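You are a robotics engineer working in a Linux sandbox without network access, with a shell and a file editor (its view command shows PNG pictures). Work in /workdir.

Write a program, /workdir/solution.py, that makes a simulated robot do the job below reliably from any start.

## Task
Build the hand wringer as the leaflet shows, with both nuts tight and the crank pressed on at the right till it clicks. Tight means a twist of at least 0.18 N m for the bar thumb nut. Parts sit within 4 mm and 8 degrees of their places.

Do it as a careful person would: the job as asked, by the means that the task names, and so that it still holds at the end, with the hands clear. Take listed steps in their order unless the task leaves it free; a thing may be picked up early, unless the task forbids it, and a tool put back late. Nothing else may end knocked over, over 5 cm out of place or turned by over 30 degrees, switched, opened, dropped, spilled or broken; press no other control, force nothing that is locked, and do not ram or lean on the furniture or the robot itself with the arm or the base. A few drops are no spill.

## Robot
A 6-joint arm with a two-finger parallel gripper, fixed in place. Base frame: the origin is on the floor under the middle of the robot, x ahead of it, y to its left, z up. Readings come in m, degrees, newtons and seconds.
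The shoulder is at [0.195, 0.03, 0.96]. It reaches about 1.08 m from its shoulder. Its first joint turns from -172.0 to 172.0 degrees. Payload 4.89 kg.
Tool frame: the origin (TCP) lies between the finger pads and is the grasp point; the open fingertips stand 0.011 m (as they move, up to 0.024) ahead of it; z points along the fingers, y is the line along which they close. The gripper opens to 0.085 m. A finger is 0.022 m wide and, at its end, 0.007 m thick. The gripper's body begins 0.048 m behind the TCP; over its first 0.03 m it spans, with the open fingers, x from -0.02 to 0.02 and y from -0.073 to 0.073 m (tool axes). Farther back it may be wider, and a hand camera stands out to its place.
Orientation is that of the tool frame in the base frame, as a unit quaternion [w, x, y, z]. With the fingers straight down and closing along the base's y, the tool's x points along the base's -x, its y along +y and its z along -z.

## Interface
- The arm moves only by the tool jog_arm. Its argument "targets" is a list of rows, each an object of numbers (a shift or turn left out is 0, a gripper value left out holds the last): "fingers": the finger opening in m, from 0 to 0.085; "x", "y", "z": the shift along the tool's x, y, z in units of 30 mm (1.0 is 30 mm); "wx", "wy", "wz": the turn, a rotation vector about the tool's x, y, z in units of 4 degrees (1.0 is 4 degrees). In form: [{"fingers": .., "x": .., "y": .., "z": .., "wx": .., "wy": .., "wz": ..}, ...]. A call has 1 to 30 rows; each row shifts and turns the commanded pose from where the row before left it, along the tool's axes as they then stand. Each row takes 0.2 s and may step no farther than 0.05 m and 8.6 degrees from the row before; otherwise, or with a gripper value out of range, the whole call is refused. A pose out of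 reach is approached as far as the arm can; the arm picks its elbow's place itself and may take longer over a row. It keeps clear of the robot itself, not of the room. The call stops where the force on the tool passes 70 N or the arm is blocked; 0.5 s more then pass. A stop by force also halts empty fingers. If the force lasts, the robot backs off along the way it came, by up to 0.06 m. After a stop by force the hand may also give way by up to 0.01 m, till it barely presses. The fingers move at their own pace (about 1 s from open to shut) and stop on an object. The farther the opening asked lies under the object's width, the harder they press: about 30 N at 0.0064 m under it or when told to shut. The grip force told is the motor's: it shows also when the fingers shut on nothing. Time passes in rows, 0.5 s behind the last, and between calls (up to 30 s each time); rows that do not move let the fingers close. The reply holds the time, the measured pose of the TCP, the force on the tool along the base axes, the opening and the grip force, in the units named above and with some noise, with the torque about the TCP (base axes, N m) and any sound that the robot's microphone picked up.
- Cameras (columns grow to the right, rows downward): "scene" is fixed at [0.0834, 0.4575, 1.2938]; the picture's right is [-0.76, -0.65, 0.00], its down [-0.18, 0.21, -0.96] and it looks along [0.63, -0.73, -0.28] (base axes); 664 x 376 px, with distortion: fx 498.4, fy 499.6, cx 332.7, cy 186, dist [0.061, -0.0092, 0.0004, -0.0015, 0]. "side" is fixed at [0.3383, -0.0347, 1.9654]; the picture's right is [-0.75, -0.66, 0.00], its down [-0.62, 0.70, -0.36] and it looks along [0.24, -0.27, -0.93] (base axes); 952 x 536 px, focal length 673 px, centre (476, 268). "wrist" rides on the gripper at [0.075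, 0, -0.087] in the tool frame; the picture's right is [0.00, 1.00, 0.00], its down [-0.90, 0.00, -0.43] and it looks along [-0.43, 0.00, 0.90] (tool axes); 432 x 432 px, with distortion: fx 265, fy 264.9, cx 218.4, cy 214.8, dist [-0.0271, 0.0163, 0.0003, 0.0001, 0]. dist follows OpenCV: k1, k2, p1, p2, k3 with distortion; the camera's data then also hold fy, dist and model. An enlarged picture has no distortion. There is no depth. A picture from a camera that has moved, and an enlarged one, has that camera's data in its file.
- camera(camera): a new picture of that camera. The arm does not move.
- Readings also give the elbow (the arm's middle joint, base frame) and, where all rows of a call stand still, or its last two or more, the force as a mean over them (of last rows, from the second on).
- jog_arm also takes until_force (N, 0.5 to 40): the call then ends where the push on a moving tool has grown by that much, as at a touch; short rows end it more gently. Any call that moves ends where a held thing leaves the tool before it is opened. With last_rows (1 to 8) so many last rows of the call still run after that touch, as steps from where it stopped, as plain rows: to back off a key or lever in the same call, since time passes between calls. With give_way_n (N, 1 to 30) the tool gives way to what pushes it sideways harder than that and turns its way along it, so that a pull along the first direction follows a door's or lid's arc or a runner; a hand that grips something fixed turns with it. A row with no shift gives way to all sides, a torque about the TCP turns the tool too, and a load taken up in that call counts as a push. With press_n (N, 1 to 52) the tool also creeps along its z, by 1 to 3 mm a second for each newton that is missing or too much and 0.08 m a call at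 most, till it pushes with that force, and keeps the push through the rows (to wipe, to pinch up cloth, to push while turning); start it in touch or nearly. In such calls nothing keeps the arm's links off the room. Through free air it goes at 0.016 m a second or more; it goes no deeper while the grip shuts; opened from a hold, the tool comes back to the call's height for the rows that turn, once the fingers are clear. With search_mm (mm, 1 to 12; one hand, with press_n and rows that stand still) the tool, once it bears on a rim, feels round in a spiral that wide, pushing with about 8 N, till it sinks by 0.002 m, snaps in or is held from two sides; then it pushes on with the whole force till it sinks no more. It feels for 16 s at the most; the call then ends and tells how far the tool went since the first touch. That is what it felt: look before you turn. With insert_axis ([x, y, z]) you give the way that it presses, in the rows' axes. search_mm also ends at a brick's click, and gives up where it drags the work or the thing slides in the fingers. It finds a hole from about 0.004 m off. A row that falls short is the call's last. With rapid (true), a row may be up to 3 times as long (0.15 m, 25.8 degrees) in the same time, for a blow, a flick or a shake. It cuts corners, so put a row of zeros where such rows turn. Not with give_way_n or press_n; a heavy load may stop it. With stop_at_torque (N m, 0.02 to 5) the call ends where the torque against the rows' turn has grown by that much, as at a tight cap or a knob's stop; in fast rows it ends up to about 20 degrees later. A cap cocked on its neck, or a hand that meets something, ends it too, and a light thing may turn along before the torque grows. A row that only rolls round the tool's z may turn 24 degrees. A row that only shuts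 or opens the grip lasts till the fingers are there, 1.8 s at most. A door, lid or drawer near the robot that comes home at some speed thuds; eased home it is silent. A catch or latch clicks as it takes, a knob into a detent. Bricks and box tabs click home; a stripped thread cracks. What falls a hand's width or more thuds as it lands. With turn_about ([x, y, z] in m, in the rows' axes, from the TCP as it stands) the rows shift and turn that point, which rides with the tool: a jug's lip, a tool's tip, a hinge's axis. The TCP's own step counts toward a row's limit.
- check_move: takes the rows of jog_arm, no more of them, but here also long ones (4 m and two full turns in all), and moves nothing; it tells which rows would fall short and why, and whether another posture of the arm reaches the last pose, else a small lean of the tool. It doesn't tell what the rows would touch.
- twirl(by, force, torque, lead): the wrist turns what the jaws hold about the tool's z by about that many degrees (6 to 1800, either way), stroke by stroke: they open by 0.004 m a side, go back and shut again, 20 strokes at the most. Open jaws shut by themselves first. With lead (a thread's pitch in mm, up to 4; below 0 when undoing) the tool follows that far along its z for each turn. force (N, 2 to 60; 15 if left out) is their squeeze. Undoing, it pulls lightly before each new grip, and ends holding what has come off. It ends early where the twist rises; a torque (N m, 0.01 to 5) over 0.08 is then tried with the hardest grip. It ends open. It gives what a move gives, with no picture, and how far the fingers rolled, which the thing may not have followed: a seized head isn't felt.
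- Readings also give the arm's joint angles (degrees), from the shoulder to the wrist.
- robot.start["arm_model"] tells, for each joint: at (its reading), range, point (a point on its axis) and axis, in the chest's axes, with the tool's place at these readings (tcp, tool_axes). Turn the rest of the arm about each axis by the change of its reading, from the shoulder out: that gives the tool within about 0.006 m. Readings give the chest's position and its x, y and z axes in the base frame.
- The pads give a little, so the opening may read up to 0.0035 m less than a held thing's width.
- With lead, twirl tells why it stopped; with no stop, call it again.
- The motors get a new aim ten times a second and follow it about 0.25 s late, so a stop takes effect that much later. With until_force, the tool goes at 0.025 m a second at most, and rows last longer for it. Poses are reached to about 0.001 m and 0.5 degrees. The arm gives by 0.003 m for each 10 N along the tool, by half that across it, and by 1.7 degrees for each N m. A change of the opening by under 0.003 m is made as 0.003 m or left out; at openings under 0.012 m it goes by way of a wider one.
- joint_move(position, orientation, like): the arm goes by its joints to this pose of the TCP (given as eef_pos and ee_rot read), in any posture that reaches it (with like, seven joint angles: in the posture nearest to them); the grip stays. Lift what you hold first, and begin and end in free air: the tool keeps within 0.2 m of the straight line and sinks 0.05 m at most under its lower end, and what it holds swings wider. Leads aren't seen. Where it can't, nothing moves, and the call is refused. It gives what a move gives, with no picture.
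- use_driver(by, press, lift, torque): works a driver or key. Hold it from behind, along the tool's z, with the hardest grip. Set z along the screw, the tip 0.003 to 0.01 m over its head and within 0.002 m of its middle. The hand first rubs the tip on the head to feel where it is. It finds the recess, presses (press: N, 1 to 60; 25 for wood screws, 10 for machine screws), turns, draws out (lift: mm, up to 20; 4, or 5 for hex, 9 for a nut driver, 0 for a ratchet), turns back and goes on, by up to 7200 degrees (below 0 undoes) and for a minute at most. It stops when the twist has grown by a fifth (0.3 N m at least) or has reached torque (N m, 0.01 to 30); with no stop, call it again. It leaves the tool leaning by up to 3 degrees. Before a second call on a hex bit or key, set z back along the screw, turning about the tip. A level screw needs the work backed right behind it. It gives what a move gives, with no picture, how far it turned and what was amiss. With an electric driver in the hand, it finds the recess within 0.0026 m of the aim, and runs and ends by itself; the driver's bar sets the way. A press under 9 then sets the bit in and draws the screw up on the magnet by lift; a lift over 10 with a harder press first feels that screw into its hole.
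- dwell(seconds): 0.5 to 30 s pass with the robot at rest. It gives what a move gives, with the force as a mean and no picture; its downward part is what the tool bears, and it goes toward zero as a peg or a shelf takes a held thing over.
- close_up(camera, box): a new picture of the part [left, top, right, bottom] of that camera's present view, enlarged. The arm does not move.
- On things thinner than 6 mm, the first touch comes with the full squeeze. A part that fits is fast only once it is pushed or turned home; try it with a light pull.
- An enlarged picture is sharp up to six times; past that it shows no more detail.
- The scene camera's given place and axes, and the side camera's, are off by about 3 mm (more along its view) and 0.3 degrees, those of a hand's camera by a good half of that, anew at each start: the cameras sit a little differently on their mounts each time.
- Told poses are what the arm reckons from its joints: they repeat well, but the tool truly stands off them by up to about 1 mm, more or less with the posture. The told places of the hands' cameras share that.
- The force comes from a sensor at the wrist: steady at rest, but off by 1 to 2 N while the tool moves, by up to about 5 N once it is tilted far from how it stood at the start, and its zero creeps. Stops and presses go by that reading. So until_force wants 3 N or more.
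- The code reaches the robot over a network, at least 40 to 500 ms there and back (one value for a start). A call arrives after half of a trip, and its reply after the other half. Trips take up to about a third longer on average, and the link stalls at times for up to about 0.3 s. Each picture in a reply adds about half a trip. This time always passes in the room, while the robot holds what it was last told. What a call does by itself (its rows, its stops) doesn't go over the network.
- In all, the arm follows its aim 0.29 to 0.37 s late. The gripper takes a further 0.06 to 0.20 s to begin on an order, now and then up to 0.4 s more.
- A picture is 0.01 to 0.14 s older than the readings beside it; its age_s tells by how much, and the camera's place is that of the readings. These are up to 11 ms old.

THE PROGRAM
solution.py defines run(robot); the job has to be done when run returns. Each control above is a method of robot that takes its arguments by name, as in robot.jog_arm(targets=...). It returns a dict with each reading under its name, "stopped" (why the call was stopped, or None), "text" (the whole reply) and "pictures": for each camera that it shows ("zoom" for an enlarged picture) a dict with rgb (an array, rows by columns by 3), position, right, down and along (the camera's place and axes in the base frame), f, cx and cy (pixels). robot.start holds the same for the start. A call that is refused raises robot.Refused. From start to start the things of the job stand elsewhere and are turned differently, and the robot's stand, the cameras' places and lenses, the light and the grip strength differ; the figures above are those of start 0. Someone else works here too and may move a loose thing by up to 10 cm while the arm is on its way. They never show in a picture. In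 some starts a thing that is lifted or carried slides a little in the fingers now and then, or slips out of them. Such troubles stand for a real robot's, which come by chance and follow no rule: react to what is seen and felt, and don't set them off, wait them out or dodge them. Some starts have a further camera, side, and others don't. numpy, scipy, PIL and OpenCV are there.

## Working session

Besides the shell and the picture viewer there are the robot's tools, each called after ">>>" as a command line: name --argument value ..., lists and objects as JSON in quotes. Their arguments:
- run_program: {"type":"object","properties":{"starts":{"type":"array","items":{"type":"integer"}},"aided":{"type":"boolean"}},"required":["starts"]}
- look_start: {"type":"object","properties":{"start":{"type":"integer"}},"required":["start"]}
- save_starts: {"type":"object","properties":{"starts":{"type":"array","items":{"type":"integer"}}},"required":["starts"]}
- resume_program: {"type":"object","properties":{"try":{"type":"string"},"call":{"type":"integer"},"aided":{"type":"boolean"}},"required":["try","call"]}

Start 0 reads:
time_s: 0.0
eef_pos: [0.2762, -0.3608, 1.1701]
ee_rot: [0.0, -0.001, 1.0, 0.0]
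ft_force: [0.0, 0.0, 0.0]
moment: [0.0, 0.0, 0.0]
opening: 0.0852
finger_force: 0.1
joint angles: [-77.7, -12.4, 0.0, 97.0, 84.5, 90.0, -77.7]
elbow: [0.0472, 0.091, 1.3751]
chest position: [-0.0, 0.0001, 0.96]
chest axes: [[1.0, 0.0004, 0.0], [-0.0004, 1.0, 0.0], [0.0, 0.0, 1.0]]
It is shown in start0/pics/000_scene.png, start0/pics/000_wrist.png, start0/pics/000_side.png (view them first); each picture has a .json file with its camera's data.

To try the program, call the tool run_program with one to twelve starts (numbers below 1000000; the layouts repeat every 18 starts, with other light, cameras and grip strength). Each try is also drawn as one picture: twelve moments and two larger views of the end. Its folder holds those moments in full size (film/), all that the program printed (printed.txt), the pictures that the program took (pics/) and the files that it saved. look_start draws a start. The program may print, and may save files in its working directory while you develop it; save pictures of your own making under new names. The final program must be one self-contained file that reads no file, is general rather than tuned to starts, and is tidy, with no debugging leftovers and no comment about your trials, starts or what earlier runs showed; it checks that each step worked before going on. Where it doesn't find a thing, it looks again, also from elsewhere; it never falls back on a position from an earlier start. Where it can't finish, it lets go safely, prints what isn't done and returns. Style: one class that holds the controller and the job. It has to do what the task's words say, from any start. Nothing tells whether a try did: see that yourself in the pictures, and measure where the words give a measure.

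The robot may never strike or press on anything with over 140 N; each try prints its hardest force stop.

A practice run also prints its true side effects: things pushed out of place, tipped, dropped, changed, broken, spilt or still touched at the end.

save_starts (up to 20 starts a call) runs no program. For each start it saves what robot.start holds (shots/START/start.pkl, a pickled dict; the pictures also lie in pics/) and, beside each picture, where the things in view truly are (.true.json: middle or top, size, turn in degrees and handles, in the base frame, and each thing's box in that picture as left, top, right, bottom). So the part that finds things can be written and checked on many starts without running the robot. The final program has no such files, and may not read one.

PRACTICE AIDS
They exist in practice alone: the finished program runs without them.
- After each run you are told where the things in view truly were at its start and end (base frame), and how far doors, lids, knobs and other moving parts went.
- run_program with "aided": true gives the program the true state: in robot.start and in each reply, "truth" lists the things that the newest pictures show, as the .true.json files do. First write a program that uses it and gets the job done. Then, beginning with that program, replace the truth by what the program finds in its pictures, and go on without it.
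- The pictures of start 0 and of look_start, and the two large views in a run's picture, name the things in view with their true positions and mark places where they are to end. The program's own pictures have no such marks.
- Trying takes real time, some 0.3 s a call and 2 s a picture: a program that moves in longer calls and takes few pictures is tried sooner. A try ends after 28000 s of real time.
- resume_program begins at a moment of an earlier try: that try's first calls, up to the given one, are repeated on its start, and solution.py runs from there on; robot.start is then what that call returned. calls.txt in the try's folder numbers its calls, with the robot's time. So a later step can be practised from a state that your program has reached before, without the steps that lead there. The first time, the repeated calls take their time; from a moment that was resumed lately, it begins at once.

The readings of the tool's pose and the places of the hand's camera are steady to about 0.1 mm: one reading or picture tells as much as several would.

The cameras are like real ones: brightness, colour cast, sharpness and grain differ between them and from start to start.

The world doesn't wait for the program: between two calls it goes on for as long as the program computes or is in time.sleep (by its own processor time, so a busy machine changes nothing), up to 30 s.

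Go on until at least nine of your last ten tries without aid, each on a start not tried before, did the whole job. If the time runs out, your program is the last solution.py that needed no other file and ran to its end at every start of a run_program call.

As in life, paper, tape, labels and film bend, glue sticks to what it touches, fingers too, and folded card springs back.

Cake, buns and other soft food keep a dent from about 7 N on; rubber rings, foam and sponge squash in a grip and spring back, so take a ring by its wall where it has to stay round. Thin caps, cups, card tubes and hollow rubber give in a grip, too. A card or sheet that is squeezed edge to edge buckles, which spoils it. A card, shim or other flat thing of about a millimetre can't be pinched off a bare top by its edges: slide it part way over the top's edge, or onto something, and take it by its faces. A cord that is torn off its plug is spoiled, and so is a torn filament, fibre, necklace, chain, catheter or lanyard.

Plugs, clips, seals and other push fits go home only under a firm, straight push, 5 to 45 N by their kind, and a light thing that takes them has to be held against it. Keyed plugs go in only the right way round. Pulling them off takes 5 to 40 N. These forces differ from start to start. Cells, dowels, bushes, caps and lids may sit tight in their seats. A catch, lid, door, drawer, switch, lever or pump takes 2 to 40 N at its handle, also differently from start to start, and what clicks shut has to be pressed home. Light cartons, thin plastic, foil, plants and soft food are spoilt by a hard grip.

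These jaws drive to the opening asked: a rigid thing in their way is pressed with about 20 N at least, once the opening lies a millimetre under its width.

```bash
cd /workdir; ls -laR . | head -50; cat start0/pics/*.json; nproc; free -g; python3 -c "import cv2, scipy, numpy; print(cv2.__version__, scipy.__version__, numpy.__version__)"
```

```text
.:
total 16
drwxr-xr-x  4 agent agent 4096 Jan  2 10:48 .
drwxr-xr-x 22 root  root  4096 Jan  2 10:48 ..
drwxr-xr-x  2 agent agent 4096 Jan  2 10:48 pics
drwxr-xr-x  3 agent agent 4096 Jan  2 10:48 start0

./pics:
total 8
drwxr-xr-x 2 agent agent 4096 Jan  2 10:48 .
drwxr-xr-x 4 agent agent 4096 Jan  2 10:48 ..

./start0:
total 12
drwxr-xr-x 3 agent agent 4096 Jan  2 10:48 .
drwxr-xr-x 4 agent agent 4096 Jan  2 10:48 ..
drwxr-xr-x 2 agent agent 4096 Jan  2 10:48 pics

./start0/pics:
total 1392
drwxr-xr-x 2 agent agent   4096 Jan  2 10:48 .
drwxr-xr-x 3 agent agent   4096 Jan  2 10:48 ..
-rw-r--r-- 1 agent agent    277 Jan  1  1970 000_scene.json
-rw-r--r-- 1 agent agent 368826 Jan  1  1970 000_scene.png
-rw-r--r-- 1 agent agent    199 Jan  1  1970 000_side.json
-rw-r--r-- 1 agent agent 779179 Jan  1  1970 000_side.png
-rw-r--r-- 1 agent agent    271 Jan  1  1970 000_wrist.json
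-rw-r--r-- 1 agent agent 249587 Jan  1  1970 000_wrist.png
{"position": [0.0834, 0.4575, 1.2938], "right": [-0.7578, -0.6525, 0.0], "down": [-0.1832, 0.2128, -0.9598], "along": [0.6262, -0.7273, -0.2807], "f": 498.4, "cx": 332.7, "cy": 186.0, "fy": 499.6, "dist": [0.061, -0.0092, 0.0004, -0.0015, 0], "model": "radial", "age_s": 0.109}{"position": [0.3383, -0.0347, 1.9654], "right": [-0.7498, -0.6617, 0.0], "down": [-0.6167, 0.6988, -0.3626], "along": [0.2399, -0.2718, -0.932], "f": 672.6, "cx": 476.0, "cy": 268.0, "age_s": 0.105}{"position": [0.2002, -0.3614, 1.2571], "right": [-0.0018, 1.0, 0.0002], "down": [0.9024, 0.0016, 0.431], "along": [0.431, 0.001, -0.9024], "f": 265.0, "cx": 218.4, "cy": 214.8, "fy": 264.9, "dist": [-0.0271, 0.0163, 0.0003, 0.0001, 0], "model": "radial", "age_s": 0.019}2
               total        used        free      shared  buff/cache   available
Mem:               3           0           3           0           0           3
Swap:              0           0           0
4.12.0 1.16.1 2.3.5
```

View /workdir/start0/pics/000_scene.png

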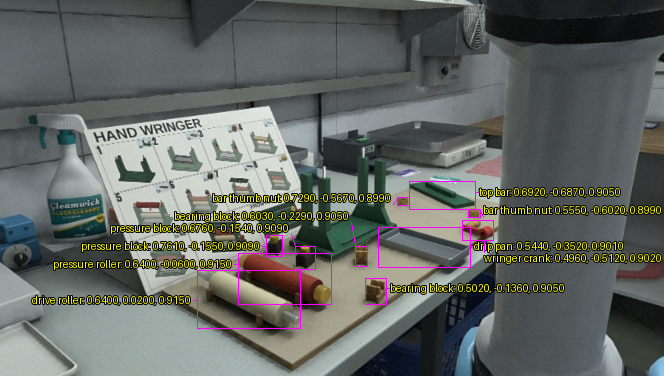

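View /workdir/start0/pics/000_wrist.png

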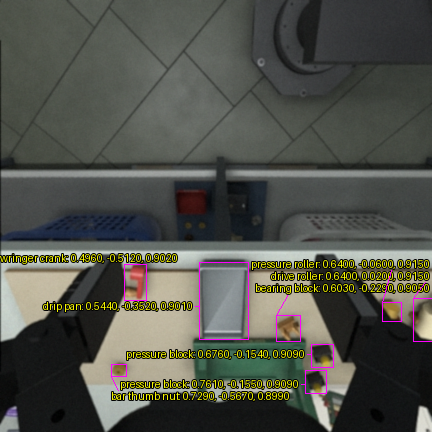

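View /workdir/start0/pics/000_side.png

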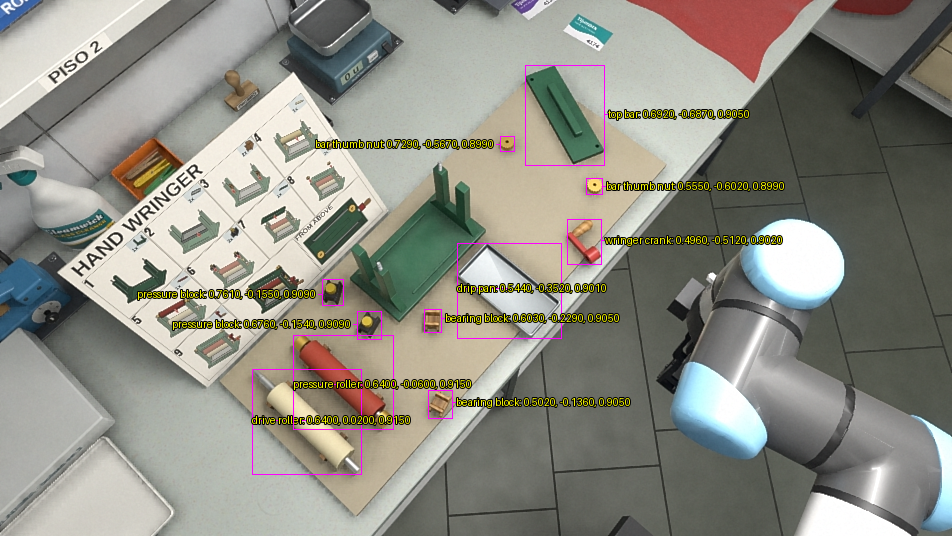

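>>> save_starts --starts '[0,1,2,3,4,5,6,7,8,9,10,11,12,13,14,15,16,17]'

```text
shots/0: start.pkl, pics/000_scene.true.json, pics/000_wrist.true.json, pics/000_side.true.json
shots/1: start.pkl, pics/000_scene.true.json, pics/000_wrist.true.json, pics/000_side.true.json
shots/2: start.pkl, pics/000_scene.true.json, pics/000_wrist.true.json, pics/000_side.true.json
shots/3: start.pkl, pics/000_scene.true.json, pics/000_wrist.true.json, pics/000_side.true.json
shots/4: start.pkl, pics/000_scene.true.json, pics/000_wrist.true.json, pics/000_side.true.json
shots/5: start.pkl, pics/000_scene.true.json, pics/000_wrist.true.json, pics/000_side.true.json
shots/6: start.pkl, pics/000_scene.true.json, pics/000_wrist.true.json, pics/000_side.true.json
shots/7: start.pkl, pics/000_scene.true.json, pics/000_wrist.true.json, pics/000_side.true.json
shots/8: start.pkl, pics/000_scene.true.json, pics/000_wrist.true.json, pics/000_side.true.json
shots/9: start.pkl, pics/000_scene.true.json, pics/000_wrist.true.json, pics/000_side.true.json
shots/10: start.pkl, pics/000_scene.true.json, pics/000_wrist.true.json, pics/000_side.true.json
shots/11: start.pkl, pics/000_scene.true.json, pics/000_wrist.true.json, pics/000_side.true.json
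shots/12: start.pkl, pics/000_scene.true.json, pics/000_wrist.true.json, pics/000_side.true.json
shots/13: start.pkl, pics/000_scene.true.json, pics/000_wrist.true.json, pics/000_side.true.json
shots/14: start.pkl, pics/000_scene.true.json, pics/000_wrist.true.json, pics/000_side.true.json
shots/15: start.pkl, pics/000_scene.true.json, pics/000_wrist.true.json, pics/000_side.true.json
shots/16: start.pkl, pics/000_scene.true.json, pics/000_wrist.true.json, pics/000_side.true.json
shots/17: start.pkl, pics/000_scene.true.json, pics/000_wrist.true.json, pics/000_side.true.json
```

```bash
cd /workdir; ls shots/0/pics; cat shots/0/pics/000_side.true.json; python3 -c "
import pickle
d=pickle.load(open('shots/0/start.pkl','rb'))
for k,v in d.items():
    if k=='pictures':
        for c,p in v.items(): print(c,{a:(b if a!='rgb' else b.shape) for a,b in p.items()})
    else: print(k,repr(v))
"
```

```text
000_scene.json
000_scene.png
000_scene.true.json
000_side.json
000_side.png
000_side.true.json
000_wrist.json
000_wrist.png
000_wrist.true.json
{"time_s": 0.0, "things": [{"name": "drip pan", "centre": [0.544, -0.352, 0.901], "size": [0.164, 0.08, 0.018], "yaw": 0.0, "tilt": 0, "foot_top_z": [0.892, 0.91], "box": [457, 243, 561, 338]}, {"name": "bearing block", "centre": [0.502, -0.136, 0.905], "size": [0.023, 0.035, 0.027], "yaw": -166.0, "tilt": 0, "foot_top_z": [0.892, 0.919], "box": [428, 390, 452, 418]}, {"name": "pressure block", "centre": [0.676, -0.154, 0.909], "size": [0.023, 0.035, 0.034], "yaw": 15.0, "tilt": 0, "foot_top_z": [0.892, 0.926], "box": [357, 311, 381, 339]}, {"name": "bearing block", "centre": [0.603, -0.229, 0.905], "size": [0.023, 0.035, 0.027], "yaw": 38.0, "tilt": 0, "foot_top_z": [0.892, 0.919], "box": [424, 309, 441, 332]}, {"name": "pressure block",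 "centre": [0.761, -0.155, 0.909], "size": [0.023, 0.035, 0.034], "yaw": 31.0, "tilt": 0, "foot_top_z": [0.892, 0.926], "box": [322, 279, 343, 305]}, {"name": "drive roller", "centre": [0.64, 0.02, 0.915], "size": [0.038, 0.038, 0.232], "yaw": -90.0, "tilt": 90, "foot_top_z": [0.894, 0.936], "box": [252, 369, 361, 474]}, {"name": "pressure roller", "centre": [0.64, -0.06, 0.915], "size": [0.038, 0.038, 0.198], "yaw": -90.0, "tilt": 90, "foot_top_z": [0.894, 0.936], "box": [293, 335, 393, 429]}, {"name": "top bar", "centre": [0.692, -0.687, 0.905], "size": [0.204, 0.062, 0.026], "yaw": -25.0, "tilt": 0, "foot_top_z": [0.892, 0.918], "box": [525, 65, 604, 165]}, {"name": "bar thumb nut", "centre": [0.555, -0.602, 0.899], "size": [0.025, 0.025, 0.014], "yaw": -109.0, "tilt": 0, "foot_top_z": [0.892, 0.906], "box": [586, 178, 602, 194]}, {"name": "bar thumb nut", "centre": [0.729, -0.567, 0.899], "size": [0.025, 0.025, 0.014], "yaw": 109.0, "tilt": 0, "foot_top_z": [0.892, 0.906], "box": [500, 136, 514, 151]}, {"name": "wringer crank", "centre": [0.496, -0.512, 0.902], "size": [0.069, 0.024, 0.05], "yaw": -12.0, "tilt": 88, "foot_top_z": [0.887, 0.917], "box": [567, 219, 601, 264]}]}stopped None
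text 'time_s: 0.0\neef_pos: [0.2762, -0.3608, 1.1701]\nee_rot: [0.0, -0.001, 1.0, 0.0]\nft_force: [0.0, 0.0, 0.0]\nmoment: [0.0, 0.0, 0.0]\nopening: 0.0852\nfinger_force: 0.1\njoint angles: [-77.7, -12.4, 0.0, 97.0, 84.5, 90.0, -77.7]\nelbow: [0.0472, 0.091, 1.3751]\nchest position: [-0.0, 0.0001, 0.96]\nchest axes: [[1.0, 0.0004, 0.0], [-0.0004, 1.0, 0.0], [0.0, 0.0, 1.0]]'
time_s 0.0
eef_pos [0.2762, -0.3608, 1.1701]
ee_rot [0.0, -0.001, 1.0, 0.0]
ft_force [0.0, 0.0, 0.0]
moment [0.0, 0.0, 0.0]
opening 0.0852
finger_force 0.1
joint angles [-77.7, -12.4, 0.0, 97.0, 84.5, 90.0, -77.7]
elbow [0.0472, 0.091, 1.3751]
chest position [-0.0, 0.0001, 0.96]
chest axes [[1.0, 0.0004, 0.0], [-0.0004, 1.0, 0.0], [0.0, 0.0, 1.0]]
scene {'position': array([0.0834, 0.4575, 1.2938]), 'right': array([-0.7578, -0.6525,  0.    ]), 'down': array([-0.1832,  0.2128, -0.9598]), 'along': array([ 0.6262, -0.7273, -0.2807]), 'f': 498.4, 'cx': 332.7, 'cy': 186.0, 'fy': 499.6, 'dist': array([ 0.061 , -0.0092,  0.0004, -0.0015,  0.    ]), 'model': 'radial', 'age_s': 0.109, 'rgb': (376, 664, 3)}
wrist {'position': array([ 0.2002, -0.3614,  1.2571]), 'right': array([-1.8e-03,  1.0e+00,  2.0e-04]), 'down': array([0.9024, 0.0016, 0.431 ]), 'along': array([ 0.431 ,  0.001 , -0.9024]), 'f': 265.0, 'cx': 218.4, 'cy': 214.8, 'fy': 264.9, 'dist': array([-0.0271,  0.0163,  0.0003,  0.0001,  0.    ]), 'model': 'radial', 'age_s': 0.019, 'rgb': (432, 432, 3)}
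side {'position': array([ 0.3383, -0.0347,  1.9654]), 'right': array([-0.7498, -0.6617,  0.    ]), 'down': array([-0.6167,  0.6988, -0.3626]), 'along': array([ 0.2399, -0.2718, -0.932 ]), 'f': 672.6, 'cx': 476.0, 'cy': 268.0, 'age_s': 0.105, 'rgb': (536, 952, 3)}
arm_model {'at': [-77.67, -12.39, 0.0, 96.96, 84.53, 89.99, -77.7], 'range': [[-170.0, 170.0], [-95.0, 112.0], [0.0, 0.0], [2.0, 164.0], [-66.0, 273.0], [-170.0, 170.0], [-175.0, 175.0]], 'point': [[0.06, 0.0, 0.0], [0.1948, 0.0295, 0.0], [0.1948, 0.0295, 0.0], [0.0474, 0.0906, 0.4151], [0.1307, -0.2906, 0.4522], [0.2548, -0.2635, 0.4522], [0.2761, -0.3611, 0.3522]], 'axis': [[0.0, 0.0, 1.0], [0.9769, 0.2136, 0.0], [0.0, 0.0, 0.0], [0.9769, 0.2136, 0.0], [-0.9769, -0.2136, 0.0], [-0.2136, 0.9769, 0.0006], [0.0, 0.0006, -1.0]], 'slides': [False, False, False, False, False, False, False], 'tcp': [0.2762, -0.361, 0.2101], 'tool_axes': [[-1.0, -0.0006, 0.0], [-0.0006, 1.0, 0.0006], [0.0, 0.0006, -1.0]]}
```

View /workdir/shots/0/pics/000_side.png

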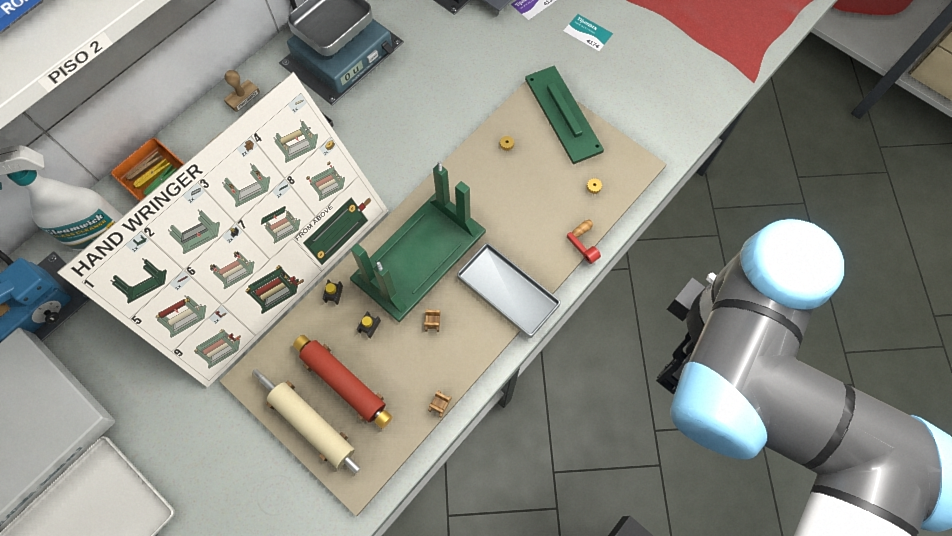

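```bash
cd /workdir; mkdir -p my; python3 -c "
import cv2, numpy as np, os, pickle, json
for g in range(3):
    ims=[]
    for s in range(g*6,g*6+6):
        im=cv2.imread(f'shots/{s}/pics/000_side.png')
        im=cv2.resize(im,(952,536)); cv2.putText(im,str(s),(10,40),0,1.5,(0,255,255),3); ims.append(im)
    cv2.imwrite(f'my/side{g}.png',np.vstack([np.hstack(ims[i:i+2]) for i in (0,2,4)]))
for s in range(18):
    d=pickle.load(open(f'shots/{s}/start.pkl','rb'))
    print(s,d['eef_pos'],d['ee_rot'],d['joint angles'],d['chest position'],list(d['pictures']), d['pictures']['scene']['position'],d['pictures']['scene']['rgb'].shape,d['pictures']['wrist']['rgb'].shape,d['pictures']['wrist']['f'], d['pictures']['wrist']['position'])
    T={}
    for c in ('side','scene','wrist'):
        for t in json.load(open(f'shots/{s}/pics/000_{c}.true.json'))['things']:
            T[(t['name'],tuple(t['centre']))]=t
    for k in sorted(T): t=T[k]; print('    ',t['name'],t['centre'],t['size'],t['yaw'],t['tilt'],t['foot_top_z'])
"
```

```text
0 [0.2762, -0.3608, 1.1701] [0.0, -0.001, 1.0, 0.0] [-77.7, -12.4, 0.0, 97.0, 84.5, 90.0, -77.7] [-0.0, 0.0001, 0.96] ['scene', 'wrist', 'side'] [0.0834 0.4575 1.2938] (376, 664, 3) (432, 432, 3) 265.0 [ 0.2002 -0.3614  1.2571]
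     bar thumb nut [0.555, -0.602, 0.899] [0.025, 0.025, 0.014] -109.0 0 [0.892, 0.906]
     bar thumb nut [0.729, -0.567, 0.899] [0.025, 0.025, 0.014] 109.0 0 [0.892, 0.906]
     bearing block [0.502, -0.136, 0.905] [0.023, 0.035, 0.027] -166.0 0 [0.892, 0.919]
     bearing block [0.603, -0.229, 0.905] [0.023, 0.035, 0.027] 38.0 0 [0.892, 0.919]
     drip pan [0.544, -0.352, 0.901] [0.164, 0.08, 0.018] 0.0 0 [0.892, 0.91]
     drive roller [0.64, 0.02, 0.915] [0.038, 0.038, 0.232] -90.0 90 [0.894, 0.936]
     pressure block [0.676, -0.154, 0.909] [0.023, 0.035, 0.034] 15.0 0 [0.892, 0.926]
     pressure block [0.761, -0.155, 0.909] [0.023, 0.035, 0.034] 31.0 0 [0.892, 0.926]
     pressure roller [0.64, -0.06, 0.915] [0.038, 0.038, 0.198] -90.0 90 [0.894, 0.936]
     top bar [0.692, -0.687, 0.905] [0.204, 0.062, 0.026] -25.0 0 [0.892, 0.918]
     wringer crank [0.496, -0.512, 0.902] [0.069, 0.024, 0.05] -12.0 88 [0.887, 0.917]
1 [0.2774, -0.4091, 1.2073] [0.0, 0.0, 1.0, -0.001] [-78.8, -5.8, 0.0, 86.1, 80.3, 90.0, -78.8] [0.0001, 0.0002, 0.96] ['scene', 'wrist', 'side'] [-0.1584 -1.3523  1.5734] (376, 664, 3) (432, 432, 3) 265.0 [ 0.2012 -0.4096  1.2942]
     bar thumb nut [0.579, -0.601, 0.899] [0.025, 0.025, 0.014] 28.0 0 [0.892, 0.906]
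     bar thumb nut [0.661, -0.665, 0.899] [0.025, 0.025, 0.014] 42.0 0 [0.892, 0.906]
     bearing block [0.423, -0.145, 0.901] [0.023, 0.035, 0.027] 85.0 30 [0.88, 0.921]
     bearing block [0.559, -0.124, 0.905] [0.023, 0.035, 0.027] 16.0 0 [0.892, 0.919]
     drip pan [0.485, -0.282, 0.901] [0.164, 0.08, 0.018] 71.0 0 [0.892, 0.91]
     drive roller [0.59, 0.02, 0.915] [0.038, 0.038, 0.232] -90.0 90 [0.894, 0.936]
     pressure block [0.63, -0.14, 0.909] [0.023, 0.035, 0.034] -95.0 0 [0.892, 0.926]
     pressure block [0.702, -0.46, 0.909] [0.023, 0.035, 0.034] -84.0 0 [0.892, 0.926]
     pressure roller [0.59, -0.06, 0.915] [0.038, 0.038, 0.198] -90.0 90 [0.894, 0.936]
     top bar [0.782, -0.623, 0.893] [0.204, 0.062, 0.026] -93.0 0 [0.88, 0.906]
     wringer crank [0.484, -0.52, 0.903] [0.069, 0.024, 0.05] -12.0 88 [0.887, 0.919]
2 [0.5568, -0.066, 1.1661] [0.0, 0.0, 1.0, 0.0] [-23.1, -1.2, 0.0, 87.8, 86.6, 90.0, -23.1] [-0.0001, 0.0001, 0.96] ['scene', 'wrist', 'side'] [0.0691 0.9017 1.4437] (376, 664, 3) (432, 432, 3) 265.0 [ 0.4809 -0.0666  1.2528]
     bar thumb nut [0.472, -0.552, 0.899] [0.025, 0.025, 0.014] -170.0 0 [0.892, 0.906]
     bar thumb nut [0.631, -0.561, 0.899] [0.025, 0.025, 0.014] 107.0 0 [0.892, 0.906]
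     bearing block [0.35, -0.146, 0.905] [0.023, 0.035, 0.027] 156.0 0 [0.892, 0.919]
     bearing block [0.46, -0.225, 0.905] [0.023, 0.035, 0.027] -87.0 0 [0.892, 0.919]Traceback (most recent call last):
  File "<string>", line 16, in <module>
    for k in sorted(T): t=T[k]; print('    ',t['name'],t['centre'],t['size'],t['yaw'],t['tilt'],t['foot_top_z'])
                                                                   ~^^^^^^^^
KeyError: 'size'
```

```bash
cd /workdir; python3 -c "
import cv2, numpy as np, os, pickle, json
for s in range(18):
    d=pickle.load(open(f'shots/{s}/start.pkl','rb'))
    print(s,d['eef_pos'],d['ee_rot'],d['joint angles'],d['chest position'],list(d['pictures']), d['pictures']['scene']['position'],d['pictures']['scene']['rgb'].shape,d['pictures']['wrist']['rgb'].shape,d['pictures']['wrist']['f'], d['pictures']['wrist']['position'])
    T={}
    for c in ('side','scene','wrist'):
        for t in json.load(open(f'shots/{s}/pics/000_{c}.true.json'))['things']:
            T[(t['name'],tuple(t.get('centre',t.get('top',()))))]=t
    for k in sorted(T):
        t=T[k]
        if 'size' in t: print('    ',t['name'],t['centre'],t['yaw'],t['tilt'],t['foot_top_z'])
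        else: print('    ',t)
"
```

```text
0 [0.2762, -0.3608, 1.1701] [0.0, -0.001, 1.0, 0.0] [-77.7, -12.4, 0.0, 97.0, 84.5, 90.0, -77.7] [-0.0, 0.0001, 0.96] ['scene', 'wrist', 'side'] [0.0834 0.4575 1.2938] (376, 664, 3) (432, 432, 3) 265.0 [ 0.2002 -0.3614  1.2571]
     bar thumb nut [0.555, -0.602, 0.899] -109.0 0 [0.892, 0.906]
     bar thumb nut [0.729, -0.567, 0.899] 109.0 0 [0.892, 0.906]
     bearing block [0.502, -0.136, 0.905] -166.0 0 [0.892, 0.919]
     bearing block [0.603, -0.229, 0.905] 38.0 0 [0.892, 0.919]
     drip pan [0.544, -0.352, 0.901] 0.0 0 [0.892, 0.91]
     drive roller [0.64, 0.02, 0.915] -90.0 90 [0.894, 0.936]
     pressure block [0.676, -0.154, 0.909] 15.0 0 [0.892, 0.926]
     pressure block [0.761, -0.155, 0.909] 31.0 0 [0.892, 0.926]
     pressure roller [0.64, -0.06, 0.915] -90.0 90 [0.894, 0.936]
     top bar [0.692, -0.687, 0.905] -25.0 0 [0.892, 0.918]
     wringer crank [0.496, -0.512, 0.902] -12.0 88 [0.887, 0.917]
1 [0.2774, -0.4091, 1.2073] [0.0, 0.0, 1.0, -0.001] [-78.8, -5.8, 0.0, 86.1, 80.3, 90.0, -78.8] [0.0001, 0.0002, 0.96] ['scene', 'wrist', 'side'] [-0.1584 -1.3523  1.5734] (376, 664, 3) (432, 432, 3) 265.0 [ 0.2012 -0.4096  1.2942]
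     bar thumb nut [0.579, -0.601, 0.899] 28.0 0 [0.892, 0.906]
     bar thumb nut [0.661, -0.665, 0.899] 42.0 0 [0.892, 0.906]
     bearing block [0.423, -0.145, 0.901] 85.0 30 [0.88, 0.921]
     bearing block [0.559, -0.124, 0.905] 16.0 0 [0.892, 0.919]
     drip pan [0.485, -0.282, 0.901] 71.0 0 [0.892, 0.91]
     drive roller [0.59, 0.02, 0.915] -90.0 90 [0.894, 0.936]
     pressure block [0.63, -0.14, 0.909] -95.0 0 [0.892, 0.926]
     pressure block [0.702, -0.46, 0.909] -84.0 0 [0.892, 0.926]
     pressure roller [0.59, -0.06, 0.915] -90.0 90 [0.894, 0.936]
     top bar [0.782, -0.623, 0.893] -93.0 0 [0.88, 0.906]
     wringer crank [0.484, -0.52, 0.903] -12.0 88 [0.887, 0.919]
2 [0.5568, -0.066, 1.1661] [0.0, 0.0, 1.0, 0.0] [-23.1, -1.2, 0.0, 87.8, 86.6, 90.0, -23.1] [-0.0001, 0.0001, 0.96] ['scene', 'wrist', 'side'] [0.0691 0.9017 1.4437] (376, 664, 3) (432, 432, 3) 265.0 [ 0.4809 -0.0666  1.2528]
     bar thumb nut [0.472, -0.552, 0.899] -170.0 0 [0.892, 0.906]
     bar thumb nut [0.631, -0.561, 0.899] 107.0 0 [0.892, 0.906]
     bearing block [0.35, -0.146, 0.905] 156.0 0 [0.892, 0.919]
     bearing block [0.46, -0.225, 0.905] -87.0 0 [0.892, 0.919]
     {'name': 'clothes peg jaw', 'centre': [0.906, -0.046, 0.888], 'moves': 'turns', 'axis': [0.0, 0.0, 1.0], 'pivot': [0.91, -0.052, 0.888], 'now': -0.0, 'shut_open': [0.0, 16.0]}
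     drip pan [0.358, -0.307, 0.901] 86.0 0 [0.892, 0.91]
     drive roller [0.49, 0.07, 0.915] -90.0 90 [0.894, 0.936]
     hand wringer leaflet [0.75, -0.07, 1.013] -90.0 0 [0.88, 1.145]
     hand wringer work board [0.49, -0.28, 0.896] -90.0 0 [0.88, 0.913]
     order card [0.859, -0.279, 1.421] 167.0 0 [1.419, 1.423]
     pressure block [0.443, -0.178, 0.909] 64.0 0 [0.892, 0.926]
     pressure block [0.6, -0.09, 0.909] -5.0 0 [0.892, 0.926]
     pressure roller [0.49, -0.01, 0.915] -90.0 90 [0.894, 0.936]
     top bar [0.524, -0.686, 0.904] -175.0 16 [0.88, 0.927]
     wringer crank [0.454, -0.484, 0.903] 15.0 88 [0.887, 0.919]
     wringer frame [0.55, -0.25, 0.98] -90.0 0 [0.892, 1.069]
3 [0.3791, -0.4012, 1.2009] [0.0, -0.001, 1.0, 0.0] [-66.7, 0.9, 0.0, 80.5, 81.5, 90.0, -66.7] [0.0, -0.0001, 0.9599] ['scene', 'wrist', 'side'] [0.0996 0.509  1.3814] (376, 664, 3) (432, 432, 3) 265.0 [ 0.3028 -0.4017  1.2879]
     bar thumb nut [0.472, -0.542, 0.899] -88.0 0 [0.892, 0.906]
     bar thumb nut [0.63, -0.567, 0.899] 88.0 0 [0.892, 0.906]
     bearing block [0.41, -0.177, 0.905] -73.0 0 [0.892, 0.919]
     bearing block [0.488, -0.11, 0.905] -80.0 0 [0.892, 0.919]
     drip pan [0.452, -0.313, 0.901] 102.0 0 [0.892, 0.91]
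     drive roller [0.54, 0.07, 0.915] -90.0 90 [0.894, 0.936]
     hand wringer work board [0.54, -0.28, 0.896] -90.0 0 [0.88, 0.913]
     pressure block [0.58, -0.09, 0.909] -95.0 0 [0.892, 0.926]
     pressure block [0.65, -0.09, 0.909] -5.0 0 [0.892, 0.926]
     pressure roller [0.54, -0.01, 0.915] -90.0 90 [0.894, 0.936]
     top bar [0.493, -0.686, 0.904] -26.0 9 [0.88, 0.928]
     wringer crank [0.438, -0.459, 0.903] 53.0 88 [0.887, 0.919]
     wringer frame [0.6, -0.25, 0.98] -90.0 0 [0.892, 1.069]
4 [0.1843, -0.4368, 1.2474] [0.0, 0.0, 1.0, 0.0] [-91.3, -5.9, 0.0, 80.1, 74.2, 90.0, -91.3] [0.0001, -0.0001, 0.9601] ['scene', 'wrist', 'side'] [ 0.1143 -1.2386  1.3673] (376, 664, 3) (432, 432, 3) 265.0 [ 0.1085 -0.4373  1.3343]
     bar thumb nut [0.51, -0.716, 0.899] -105.0 0 [0.892, 0.906]
     bar thumb nut [0.677, -0.663, 0.887] -14.0 180 [0.88, 0.894]
     bearing block [0.384, -0.319, 0.905] -142.0 0 [0.892, 0.919]
     bearing block [0.45, -0.24, 0.905] 6.0 0 [0.892, 0.919]
     drip pan [0.393, -0.45, 0.901] -135.0 0 [0.892, 0.91]
     drive roller [0.49, -0.08, 0.915] -90.0 90 [0.894, 0.936]
     pressure block [0.53, -0.24, 0.909] -95.0 0 [0.892, 0.926]
     pressure block [0.6, -0.24, 0.909] -5.0 0 [0.892, 0.926]
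     pressure roller [0.49, -0.16, 0.915] -90.0 90 [0.894, 0.936]
     top bar [0.49, -0.775, 0.905] 0.0 0 [0.892, 0.918]
     wringer crank [0.361, -0.624, 0.903] 47.0 88 [0.887, 0.918]
5 [0.4926, 0.0228, 1.2225] [0.0, -0.001, 1.0, 0.0] [-15.0, -9.6, 0.0, 87.0, 77.4, 90.0, -15.1] [0.0002, -0.0, 0.9599] ['scene', 'wrist', 'side'] [0.1711 0.4987 1.4429] (376, 664, 3) (432, 432, 3) 265.0 [0.4166 0.0222 1.3093]
     bar thumb nut [0.474, -0.542, 0.899] -89.0 0 [0.892, 0.906]
     bar thumb nut [0.631, -0.596, 0.899] 29.0 0 [0.892, 0.906]
     bearing block [0.35, -0.098, 0.905] 122.0 0 [0.892, 0.919]
     bearing block [0.441, -0.132, 0.905] 36.0 0 [0.892, 0.919]
     drip pan [0.539, -0.444, 0.901] 4.0 0 [0.892, 0.91]
     drive roller [0.49, 0.07, 0.915] -90.0 90 [0.894, 0.936]
     hand wringer leaflet [0.75, -0.07, 1.013] -90.0 0 [0.88, 1.145]
     pressure block [0.53, -0.09, 0.909] -95.0 0 [0.892, 0.926]
     pressure block [0.6, -0.09, 0.909] -5.0 0 [0.892, 0.926]
     pressure roller [0.49, -0.01, 0.915] -90.0 90 [0.894, 0.936]
     top bar [0.444, -0.679, 0.905] -167.0 0 [0.892, 0.918]
     wringer crank [0.382, -0.494, 0.903] 17.0 88 [0.887, 0.919]
     wringer frame [0.55, -0.25, 0.98] -90.0 0 [0.892, 1.069]
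6 [0.5296, 0.066, 1.2154] [0.0, 0.0, 1.0, 0.0] [-8.4, -4.1, 0.0, 83.2, 79.2, 90.0, -8.4] [-0.0001, 0.0001, 0.9601] ['scene', 'wrist', 'side'] [-0.08   -1.024   1.3659] (376, 664, 3) (432, 432, 3) 265.0 [0.4535 0.0656 1.3025]
     bar thumb nut [0.473, -0.475, 0.899] -144.0 0 [0.892, 0.906]
     bar thumb nut [0.631, -0.55, 0.899] 45.0 0 [0.892, 0.906]
     bearing block [0.35, -0.035, 0.905] 155.0 0 [0.892, 0.919]
     bearing block [0.45, -0.04, 0.905] 6.0 0 [0.892, 0.919]
     drip pan [0.427, -0.205, 0.901] -87.0 0 [0.892, 0.91]
     drive roller [0.49, 0.12, 0.915] -90.0 90 [0.894, 0.936]
     hand wringer leaflet [0.75, -0.02, 1.013] -90.0 0 [0.88, 1.145]
     hand wringer work board [0.49, -0.23, 0.896] -90.0 0 [0.88, 0.913]
     pressure block [0.53, -0.04, 0.909] -95.0 0 [0.892, 0.926]
     pressure block [0.6, -0.04, 0.909] -5.0 0 [0.892, 0.926]
     pressure roller [0.49, 0.04, 0.915] -90.0 90 [0.894, 0.936]
     top bar [0.463, -0.626, 0.905] 165.0 0 [0.892, 0.918]
     wringer crank [0.382, -0.393, 0.903] 56.0 88 [0.887, 0.919]
     wringer frame [0.55, -0.2, 0.98] -90.0 0 [0.892, 1.069]
7 [0.5573, 0.0627, 1.2122] [0.001, 0.0, 1.0, 0.0] [-8.3, -0.4, 0.0, 80.3, 79.9, 90.0, -8.3] [-0.0, -0.0001, 0.96] ['scene', 'wrist', 'side'] [0.1787 0.8788 1.5217] (376, 664, 3) (432, 432, 3) 265.0 [0.4814 0.0622 1.2989]
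     bar thumb nut [0.534, -0.512, 0.899] 33.0 0 [0.892, 0.906]
     bar thumb nut [0.673, -0.58, 0.899] -118.0 0 [0.892, 0.906]
     bearing block [0.42, -0.132, 0.905] -70.0 0 [0.892, 0.919]
     bearing block [0.491, -0.073, 0.905] -51.0 0 [0.892, 0.919]
     drip pan [0.427, -0.261, 0.901] -85.0 0 [0.892, 0.91]
     drive roller [0.54, 0.07, 0.915] -90.0 90 [0.894, 0.936]
     hand wringer leaflet [0.8, -0.07, 1.013] -90.0 0 [0.88, 1.145]
     pressure block [0.566, -0.089, 0.909] 31.0 0 [0.892, 0.926]
     pressure block [0.632, -0.09, 0.909] 86.0 0 [0.892, 0.926]
     pressure roller [0.54, -0.01, 0.915] -90.0 90 [0.894, 0.936]
     top bar [0.533, -0.675, 0.905] -76.0 0 [0.892, 0.918]
     wringer crank [0.421, -0.439, 0.903] -45.0 88 [0.887, 0.919]
     wringer frame [0.6, -0.25, 0.98] -90.0 0 [0.892, 1.069]
8 [0.5591, 0.0462, 1.1654] [0.001, 0.0, 1.0, 0.001] [-10.3, -1.2, 0.0, 87.9, 86.8, 89.9, -10.3] [-0.0002, -0.0002, 0.96] ['scene', 'wrist', 'side'] [0.259  0.5797 1.3745] (376, 664, 3) (432, 432, 3) 265.0 [0.4829 0.0454 1.252 ]
     bar thumb nut [0.442, -0.562, 0.899] 15.0 0 [0.892, 0.906]
     bar thumb nut [0.518, -0.581, 0.899] -62.0 0 [0.892, 0.906]
     bearing block [0.307, -0.125, 0.905] -160.0 0 [0.892, 0.919]
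     bearing block [0.429, -0.093, 0.905] 140.0 0 [0.892, 0.919]
     clothes peg [0.888, -0.049, 0.888] -93.0 0 [0.884, 0.893]
     {'name': 'clothes peg jaw', 'centre': [0.881, -0.045, 0.888], 'moves': 'turns', 'axis': [0.0, 0.0, 1.0], 'pivot': [0.885, -0.051, 0.888], 'now': -0.0, 'shut_open': [0.0, 16.0]}
     drip pan [0.341, -0.288, 0.901] 121.0 0 [0.892, 0.91]
     drive roller [0.44, 0.07, 0.915] -90.0 90 [0.894, 0.936]
     hand wringer leaflet [0.7, -0.07, 1.013] -90.0 0 [0.88, 1.145]
     hand wringer work board [0.44, -0.28, 0.896] -90.0 0 [0.88, 0.913]
     pressure block [0.48, -0.09, 0.909] -95.0 0 [0.892, 0.926]
     pressure block [0.562, -0.076, 0.909] 145.0 0 [0.892, 0.926]
     pressure roller [0.44, -0.01, 0.915] -90.0 90 [0.894, 0.936]
     top bar [0.41, -0.691, 0.903] -155.0 9 [0.88, 0.927]
     wringer crank [0.304, -0.474, 0.903] -69.0 88 [0.887, 0.919]
     wringer frame [0.5, -0.25, 0.98] -90.0 0 [0.892, 1.069]
9 [0.486, -0.2783, 1.1871] [0.0, 0.0, 1.0, 0.0] [-48.4, 0.2, 0.0, 83.3, 83.5, 90.0, -48.5] [-0.0001, 0.0001, 0.96] ['scene', 'wrist', 'side'] [0.2726 0.5214 1.4174] (376, 664, 3) (432, 432, 3) 265.0 [ 0.41   -0.279   1.2743]
     bar thumb nut [0.532, -0.605, 0.899] 178.0 0 [0.892, 0.906]
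     bar thumb nut [0.631, -0.605, 0.899] 151.0 0 [0.892, 0.906]
     bearing block [0.358, -0.182, 0.905] 37.0 0 [0.892, 0.919]
     bearing block [0.478, -0.123, 0.905] 130.0 0 [0.892, 0.919]
     drip pan [0.387, -0.369, 0.901] 128.0 0 [0.892, 0.91]
     drive roller [0.49, 0.02, 0.915] -90.0 90 [0.894, 0.936]
     hand wringer leaflet [0.75, -0.12, 1.013] -90.0 0 [0.88, 1.145]
     hand wringer work board [0.49, -0.33, 0.896] -90.0 0 [0.88, 0.913]
     order card [0.85, -0.313, 1.421] -174.0 0 [1.419, 1.423]
     pressure block [0.53, -0.14, 0.909] -95.0 0 [0.892, 0.926]
     pressure block [0.592, -0.148, 0.909] -37.0 0 [0.892, 0.926]
     pressure roller [0.49, -0.06, 0.915] -90.0 90 [0.894, 0.936]
     top bar [0.454, -0.668, 0.905] 180.0 0 [0.892, 0.918]
     wringer crank [0.513, -0.54, 0.903] 6.0 88 [0.887, 0.919]
     wringer frame [0.55, -0.3, 0.98] -90.0 0 [0.892, 1.069]
10 [0.1377, -0.5432, 1.2359] [0.0, -0.001, 1.0, 0.0] [-96.0, 7.1, 0.0, 68.8, 75.8, 90.0, -96.1] [-0.0, -0.0001, 0.96] ['scene', 'wrist', 'side'] [-0.0389 -1.6367  1.4689] (376, 664, 3) (432, 432, 3) 265.0 [ 0.062  -0.5438  1.3226]
     bar thumb nut [0.568, -0.613, 0.899] -13.0 0 [0.892, 0.906]
     bar thumb nut [0.662, -0.755, 0.899] -124.0 0 [0.892, 0.906]
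     bearing block [0.392, -0.215, 0.905] -61.0 0 [0.892, 0.919]
     bearing block [0.522, -0.182, 0.905] 126.0 0 [0.892, 0.919]
     drip pan [0.409, -0.38, 0.901] 87.0 0 [0.892, 0.91]
     drive roller [0.54, -0.03, 0.915] -90.0 90 [0.894, 0.936]
     pressure block [0.58, -0.19, 0.909] -95.0 0 [0.892, 0.926]
     pressure block [0.65, -0.19, 0.909] -5.0 0 [0.892, 0.926]
     pressure roller [0.54, -0.11, 0.915] -90.0 90 [0.894, 0.936]
     top bar [0.464, -0.774, 0.905] -96.0 0 [0.892, 0.918]
     wringer crank [0.48, -0.555, 0.903] 46.0 88 [0.887, 0.919]
11 [0.4867, -0.2777, 1.1645] [0.0, 0.0, 1.0, 0.0] [-48.3, 0.0, 0.0, 86.8, 86.8, 90.0, -48.3] [0.0002, 0.0002, 0.9601] ['scene', 'wrist', 'side'] [0.2025 0.8789 1.4838] (376, 664, 3) (432, 432, 3) 265.0 [ 0.4106 -0.2782  1.2514]
     bar thumb nut [0.599, -0.54, 0.899] 135.0 0 [0.892, 0.906]
     bar thumb nut [0.659, -0.511, 0.899] 87.0 0 [0.892, 0.906]
     bearing block [0.451, -0.14, 0.905] 85.0 0 [0.892, 0.919]
     bearing block [0.559, -0.074, 0.905] 46.0 0 [0.892, 0.919]
     drip pan [0.495, -0.25, 0.901] -87.0 0 [0.892, 0.91]
     drive roller [0.59, 0.07, 0.915] -90.0 90 [0.894, 0.936]
     hand wringer work board [0.59, -0.28, 0.896] -90.0 0 [0.88, 0.913]
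     pressure block [0.63, -0.09, 0.909] -95.0 0 [0.892, 0.926]
     pressure block [0.7, -0.09, 0.909] -5.0 0 [0.892, 0.926]
     pressure roller [0.59, -0.01, 0.915] -90.0 90 [0.894, 0.936]
     top bar [0.544, -0.695, 0.903] -142.0 7 [0.88, 0.926]
     wringer crank [0.476, -0.482, 0.903] 47.0 88 [0.887, 0.919]
     wringer frame [0.65, -0.25, 0.98] -90.0 0 [0.892, 1.069]
12 [0.3632, -0.3667, 1.1654] [0.0, 0.0, 1.0, 0.0] [-66.8, -4.6, 0.0, 91.2, 86.5, 90.0, -66.8] [0.0, 0.0, 0.96] ['scene', 'wrist', 'side'] [ 0.1463 -1.2444  1.4684] (376, 664, 3) (432, 432, 3) 265.0 [ 0.2872 -0.3674  1.2524]
     bar thumb nut [0.53, -0.629, 0.899] -173.0 0 [0.892, 0.906]
     bar thumb nut [0.739, -0.638, 0.887] 178.0 180 [0.88, 0.894]
     bearing block [0.41, -0.208, 0.905] 4.0 0 [0.892, 0.919]
     bearing block [0.485, -0.18, 0.905] 131.0 0 [0.892, 0.919]
     drip pan [0.445, -0.35, 0.901] -87.0 0 [0.892, 0.91]
     drive roller [0.54, -0.03, 0.915] -90.0 90 [0.894, 0.936]
     hand wringer work board [0.54, -0.38, 0.896] -90.0 0 [0.88, 0.913]
     pressure block [0.58, -0.19, 0.909] -95.0 0 [0.892, 0.926]
     pressure block [0.719, -0.485, 0.892] -74.0 90 [0.88, 0.903]
     pressure roller [0.54, -0.11, 0.915] -90.0 90 [0.894, 0.936]
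     top bar [0.499, -0.764, 0.905] -103.0 0 [0.892, 0.918]
     wringer crank [0.479, -0.541, 0.903] 103.0 88 [0.887, 0.919]
     wringer frame [0.6, -0.35, 0.98] -90.0 0 [0.892, 1.069]
13 [0.5135, -0.3277, 1.1661] [0.0, 0.0, 1.0, 0.0] [-49.7, 7.1, 0.0, 79.1, 86.1, 90.0, -49.7] [0.0001, 0.0001, 0.9601] ['scene', 'wrist', 'side'] [-0.0572 -1.1984  1.2487] (376, 664, 3) (432, 432, 3) 265.0 [ 0.4373 -0.3282  1.2529]
     bar thumb nut [0.528, -0.581, 0.899] 34.0 0 [0.892, 0.906]
     bar thumb nut [0.59, -0.59, 0.899] -90.0 0 [0.892, 0.906]
     bearing block [0.368, -0.436, 0.905] 136.0 0 [0.892, 0.919]
     bearing block [0.45, -0.14, 0.905] 6.0 0 [0.892, 0.919]
     drip pan [0.395, -0.3, 0.901] -87.0 0 [0.892, 0.91]
     drive roller [0.49, 0.02, 0.915] -90.0 90 [0.894, 0.936]
     hand wringer leaflet [0.75, -0.12, 1.013] -90.0 0 [0.88, 1.145]
     hand wringer work board [0.49, -0.33, 0.896] -90.0 0 [0.88, 0.913]
     order card [0.873, -0.351, 1.421] -180.0 0 [1.419, 1.423]
     pressure block [0.53, -0.14, 0.909] -95.0 0 [0.892, 0.926]
     pressure block [0.6, -0.14, 0.909] -5.0 0 [0.892, 0.926]
     pressure roller [0.49, -0.06, 0.915] -90.0 90 [0.894, 0.936]
     top bar [0.509, -0.705, 0.905] 142.0 0 [0.892, 0.918]
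     wringer crank [0.33, -0.538, 0.9] -38.0 87 [0.887, 0.913]
     wringer frame [0.55, -0.3, 0.98] -90.0 0 [0.892, 1.069]
14 [0.4636, -0.0988, 1.2401] [-0.001, -0.003, 1.0, -0.001] [-32.5, -11.4, 0.0, 85.8, 74.4, 90.1, -32.7] [0.0001, -0.0, 0.9601] ['scene', 'wrist', 'side'] [0.1072 0.5239 1.2267] (376, 664, 3) (432, 432, 3) 265.0 [ 0.3876 -0.0993  1.3272]
     bar thumb nut [0.477, -0.628, 0.899] -102.0 0 [0.892, 0.906]
     bar thumb nut [0.615, -0.621, 0.887] 28.0 0 [0.88, 0.894]
     bearing block [0.309, -0.115, 0.905] 153.0 0 [0.892, 0.919]
     bearing block [0.4, -0.14, 0.905] 6.0 0 [0.892, 0.919]
     drip pan [0.345, -0.3, 0.901] -87.0 0 [0.892, 0.91]
     drive roller [0.44, 0.02, 0.915] -90.0 90 [0.894, 0.936]
     hand wringer leaflet [0.7, -0.12, 1.013] -90.0 0 [0.88, 1.145]
     hand wringer work board [0.44, -0.33, 0.896] -90.0 0 [0.88, 0.913]
     pressure block [0.451, -0.135, 0.909] 105.0 0 [0.892, 0.926]
     pressure block [0.557, -0.131, 0.909] -54.0 0 [0.892, 0.926]
     pressure roller [0.44, -0.06, 0.915] -90.0 90 [0.894, 0.936]
     top bar [0.423, -0.721, 0.905] -176.0 0 [0.892, 0.918]
     wringer crank [0.356, -0.512, 0.917] -75.0 0 [0.892, 0.942]
     wringer frame [0.5, -0.3, 0.98] -90.0 0 [0.892, 1.069]
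15 [0.4757, -0.2978, 1.1652] [0.0, -0.001, 1.0, 0.0] [-50.8, 0.3, 0.0, 86.5, 86.7, 90.0, -50.9] [-0.0001, 0.0, 0.9601] ['scene', 'wrist', 'side'] [0.1179 0.4811 1.4268] (376, 664, 3) (432, 432, 3) 265.0 [ 0.3997 -0.2987  1.252 ]
     bar thumb nut [0.661, -0.533, 0.899] 151.0 0 [0.892, 0.906]
     bar thumb nut [0.683, -0.592, 0.899] -112.0 0 [0.892, 0.906]
     bearing block [0.448, -0.095, 0.905] 78.0 0 [0.892, 0.919]
     bearing block [0.55, -0.09, 0.905] 6.0 0 [0.892, 0.919]
     drip pan [0.498, -0.212, 0.901] -90.0 0 [0.892, 0.91]
     drive roller [0.59, 0.07, 0.915] -90.0 90 [0.894, 0.936]
     hand wringer work board [0.59, -0.28, 0.896] -90.0 0 [0.88, 0.913]
     pressure block [0.619, -0.099, 0.909] -131.0 0 [0.892, 0.926]
     pressure block [0.727, -0.077, 0.909] -4.0 0 [0.892, 0.926]
     pressure roller [0.59, -0.01, 0.915] -90.0 90 [0.894, 0.936]
     top bar [0.515, -0.662, 0.905] 172.0 0 [0.892, 0.918]
     wringer crank [0.451, -0.448, 0.903] -14.0 88 [0.887, 0.918]
     wringer frame [0.65, -0.25, 0.98] -90.0 0 [0.892, 1.069]
16 [0.5071, 0.0459, 1.1615] [0.0, -0.001, 1.0, 0.0] [-11.5, -8.4, 0.0, 95.0, 86.6, 90.0, -11.6] [-0.0, 0.0002, 0.9599] ['scene', 'wrist', 'side'] [0.2984 0.5517 1.3127] (376, 664, 3) (432, 432, 3) 265.0 [0.4311 0.0451 1.2484]
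     bar thumb nut [0.488, -0.645, 0.899] 149.0 0 [0.892, 0.906]
     bar thumb nut [0.666, -0.652, 0.887] 12.0 0 [0.88, 0.894]
     bearing block [0.376, -0.176, 0.905] 44.0 0 [0.892, 0.919]
     bearing block [0.45, -0.229, 0.905] -151.0 0 [0.892, 0.919]
     drip pan [0.352, -0.429, 0.901] -96.0 0 [0.892, 0.91]
     drive roller [0.49, -0.03, 0.915] -90.0 90 [0.894, 0.936]
     hand wringer leaflet [0.75, -0.17, 1.013] -90.0 0 [0.88, 1.145]
     pressure block [0.53, -0.19, 0.909] -95.0 0 [0.892, 0.926]
     pressure block [0.58, -0.206, 0.909] -38.0 0 [0.892, 0.926]
     pressure roller [0.49, -0.11, 0.915] -90.0 90 [0.894, 0.936]
     top bar [0.599, -0.724, 0.905] 89.0 0 [0.892, 0.918]
     weighing tray [0.63, 0.32, 0.886] -90.0 0 [0.88, 0.892]
     wringer crank [0.478, -0.556, 0.903] 120.0 88 [0.887, 0.919]
17 [0.5603, 0.0036, 1.2032] [0.0, 0.0, 1.0, 0.0] [-15.1, -0.7, 0.0, 81.8, 81.1, 90.0, -15.1] [-0.0001, -0.0, 0.9598] ['scene', 'wrist', 'side'] [0.0809 0.5058 1.2182] (376, 664, 3) (432, 432, 3) 265.0 [0.4843 0.003  1.2901]
     bar thumb nut [0.52, -0.59, 0.899] -90.0 0 [0.892, 0.906]
     bar thumb nut [0.665, -0.592, 0.887] 80.0 0 [0.88, 0.894]
     bearing block [0.341, -0.149, 0.905] 52.0 0 [0.892, 0.919]
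     bearing block [0.45, -0.14, 0.905] 6.0 0 [0.892, 0.919]
     drip pan [0.377, -0.27, 0.901] 87.0 0 [0.892, 0.91]
     drive roller [0.49, 0.02, 0.915] -90.0 90 [0.894, 0.936]
     hand wringer leaflet [0.75, -0.12, 1.013] -90.0 0 [0.88, 1.145]
     pressure block [0.498, -0.149, 0.909] 116.0 0 [0.892, 0.926]
     pressure block [0.642, -0.418, 0.909] 79.0 0 [0.892, 0.926]
     pressure roller [0.49, -0.06, 0.915] -90.0 90 [0.894, 0.936]
     top bar [0.444, -0.715, 0.905] 139.0 0 [0.892, 0.918]
     wringer crank [0.473, -0.532, 0.903] -80.0 88 [0.887, 0.919]
     wringer frame [0.55, -0.3, 0.98] -90.0 0 [0.892, 1.069]
```

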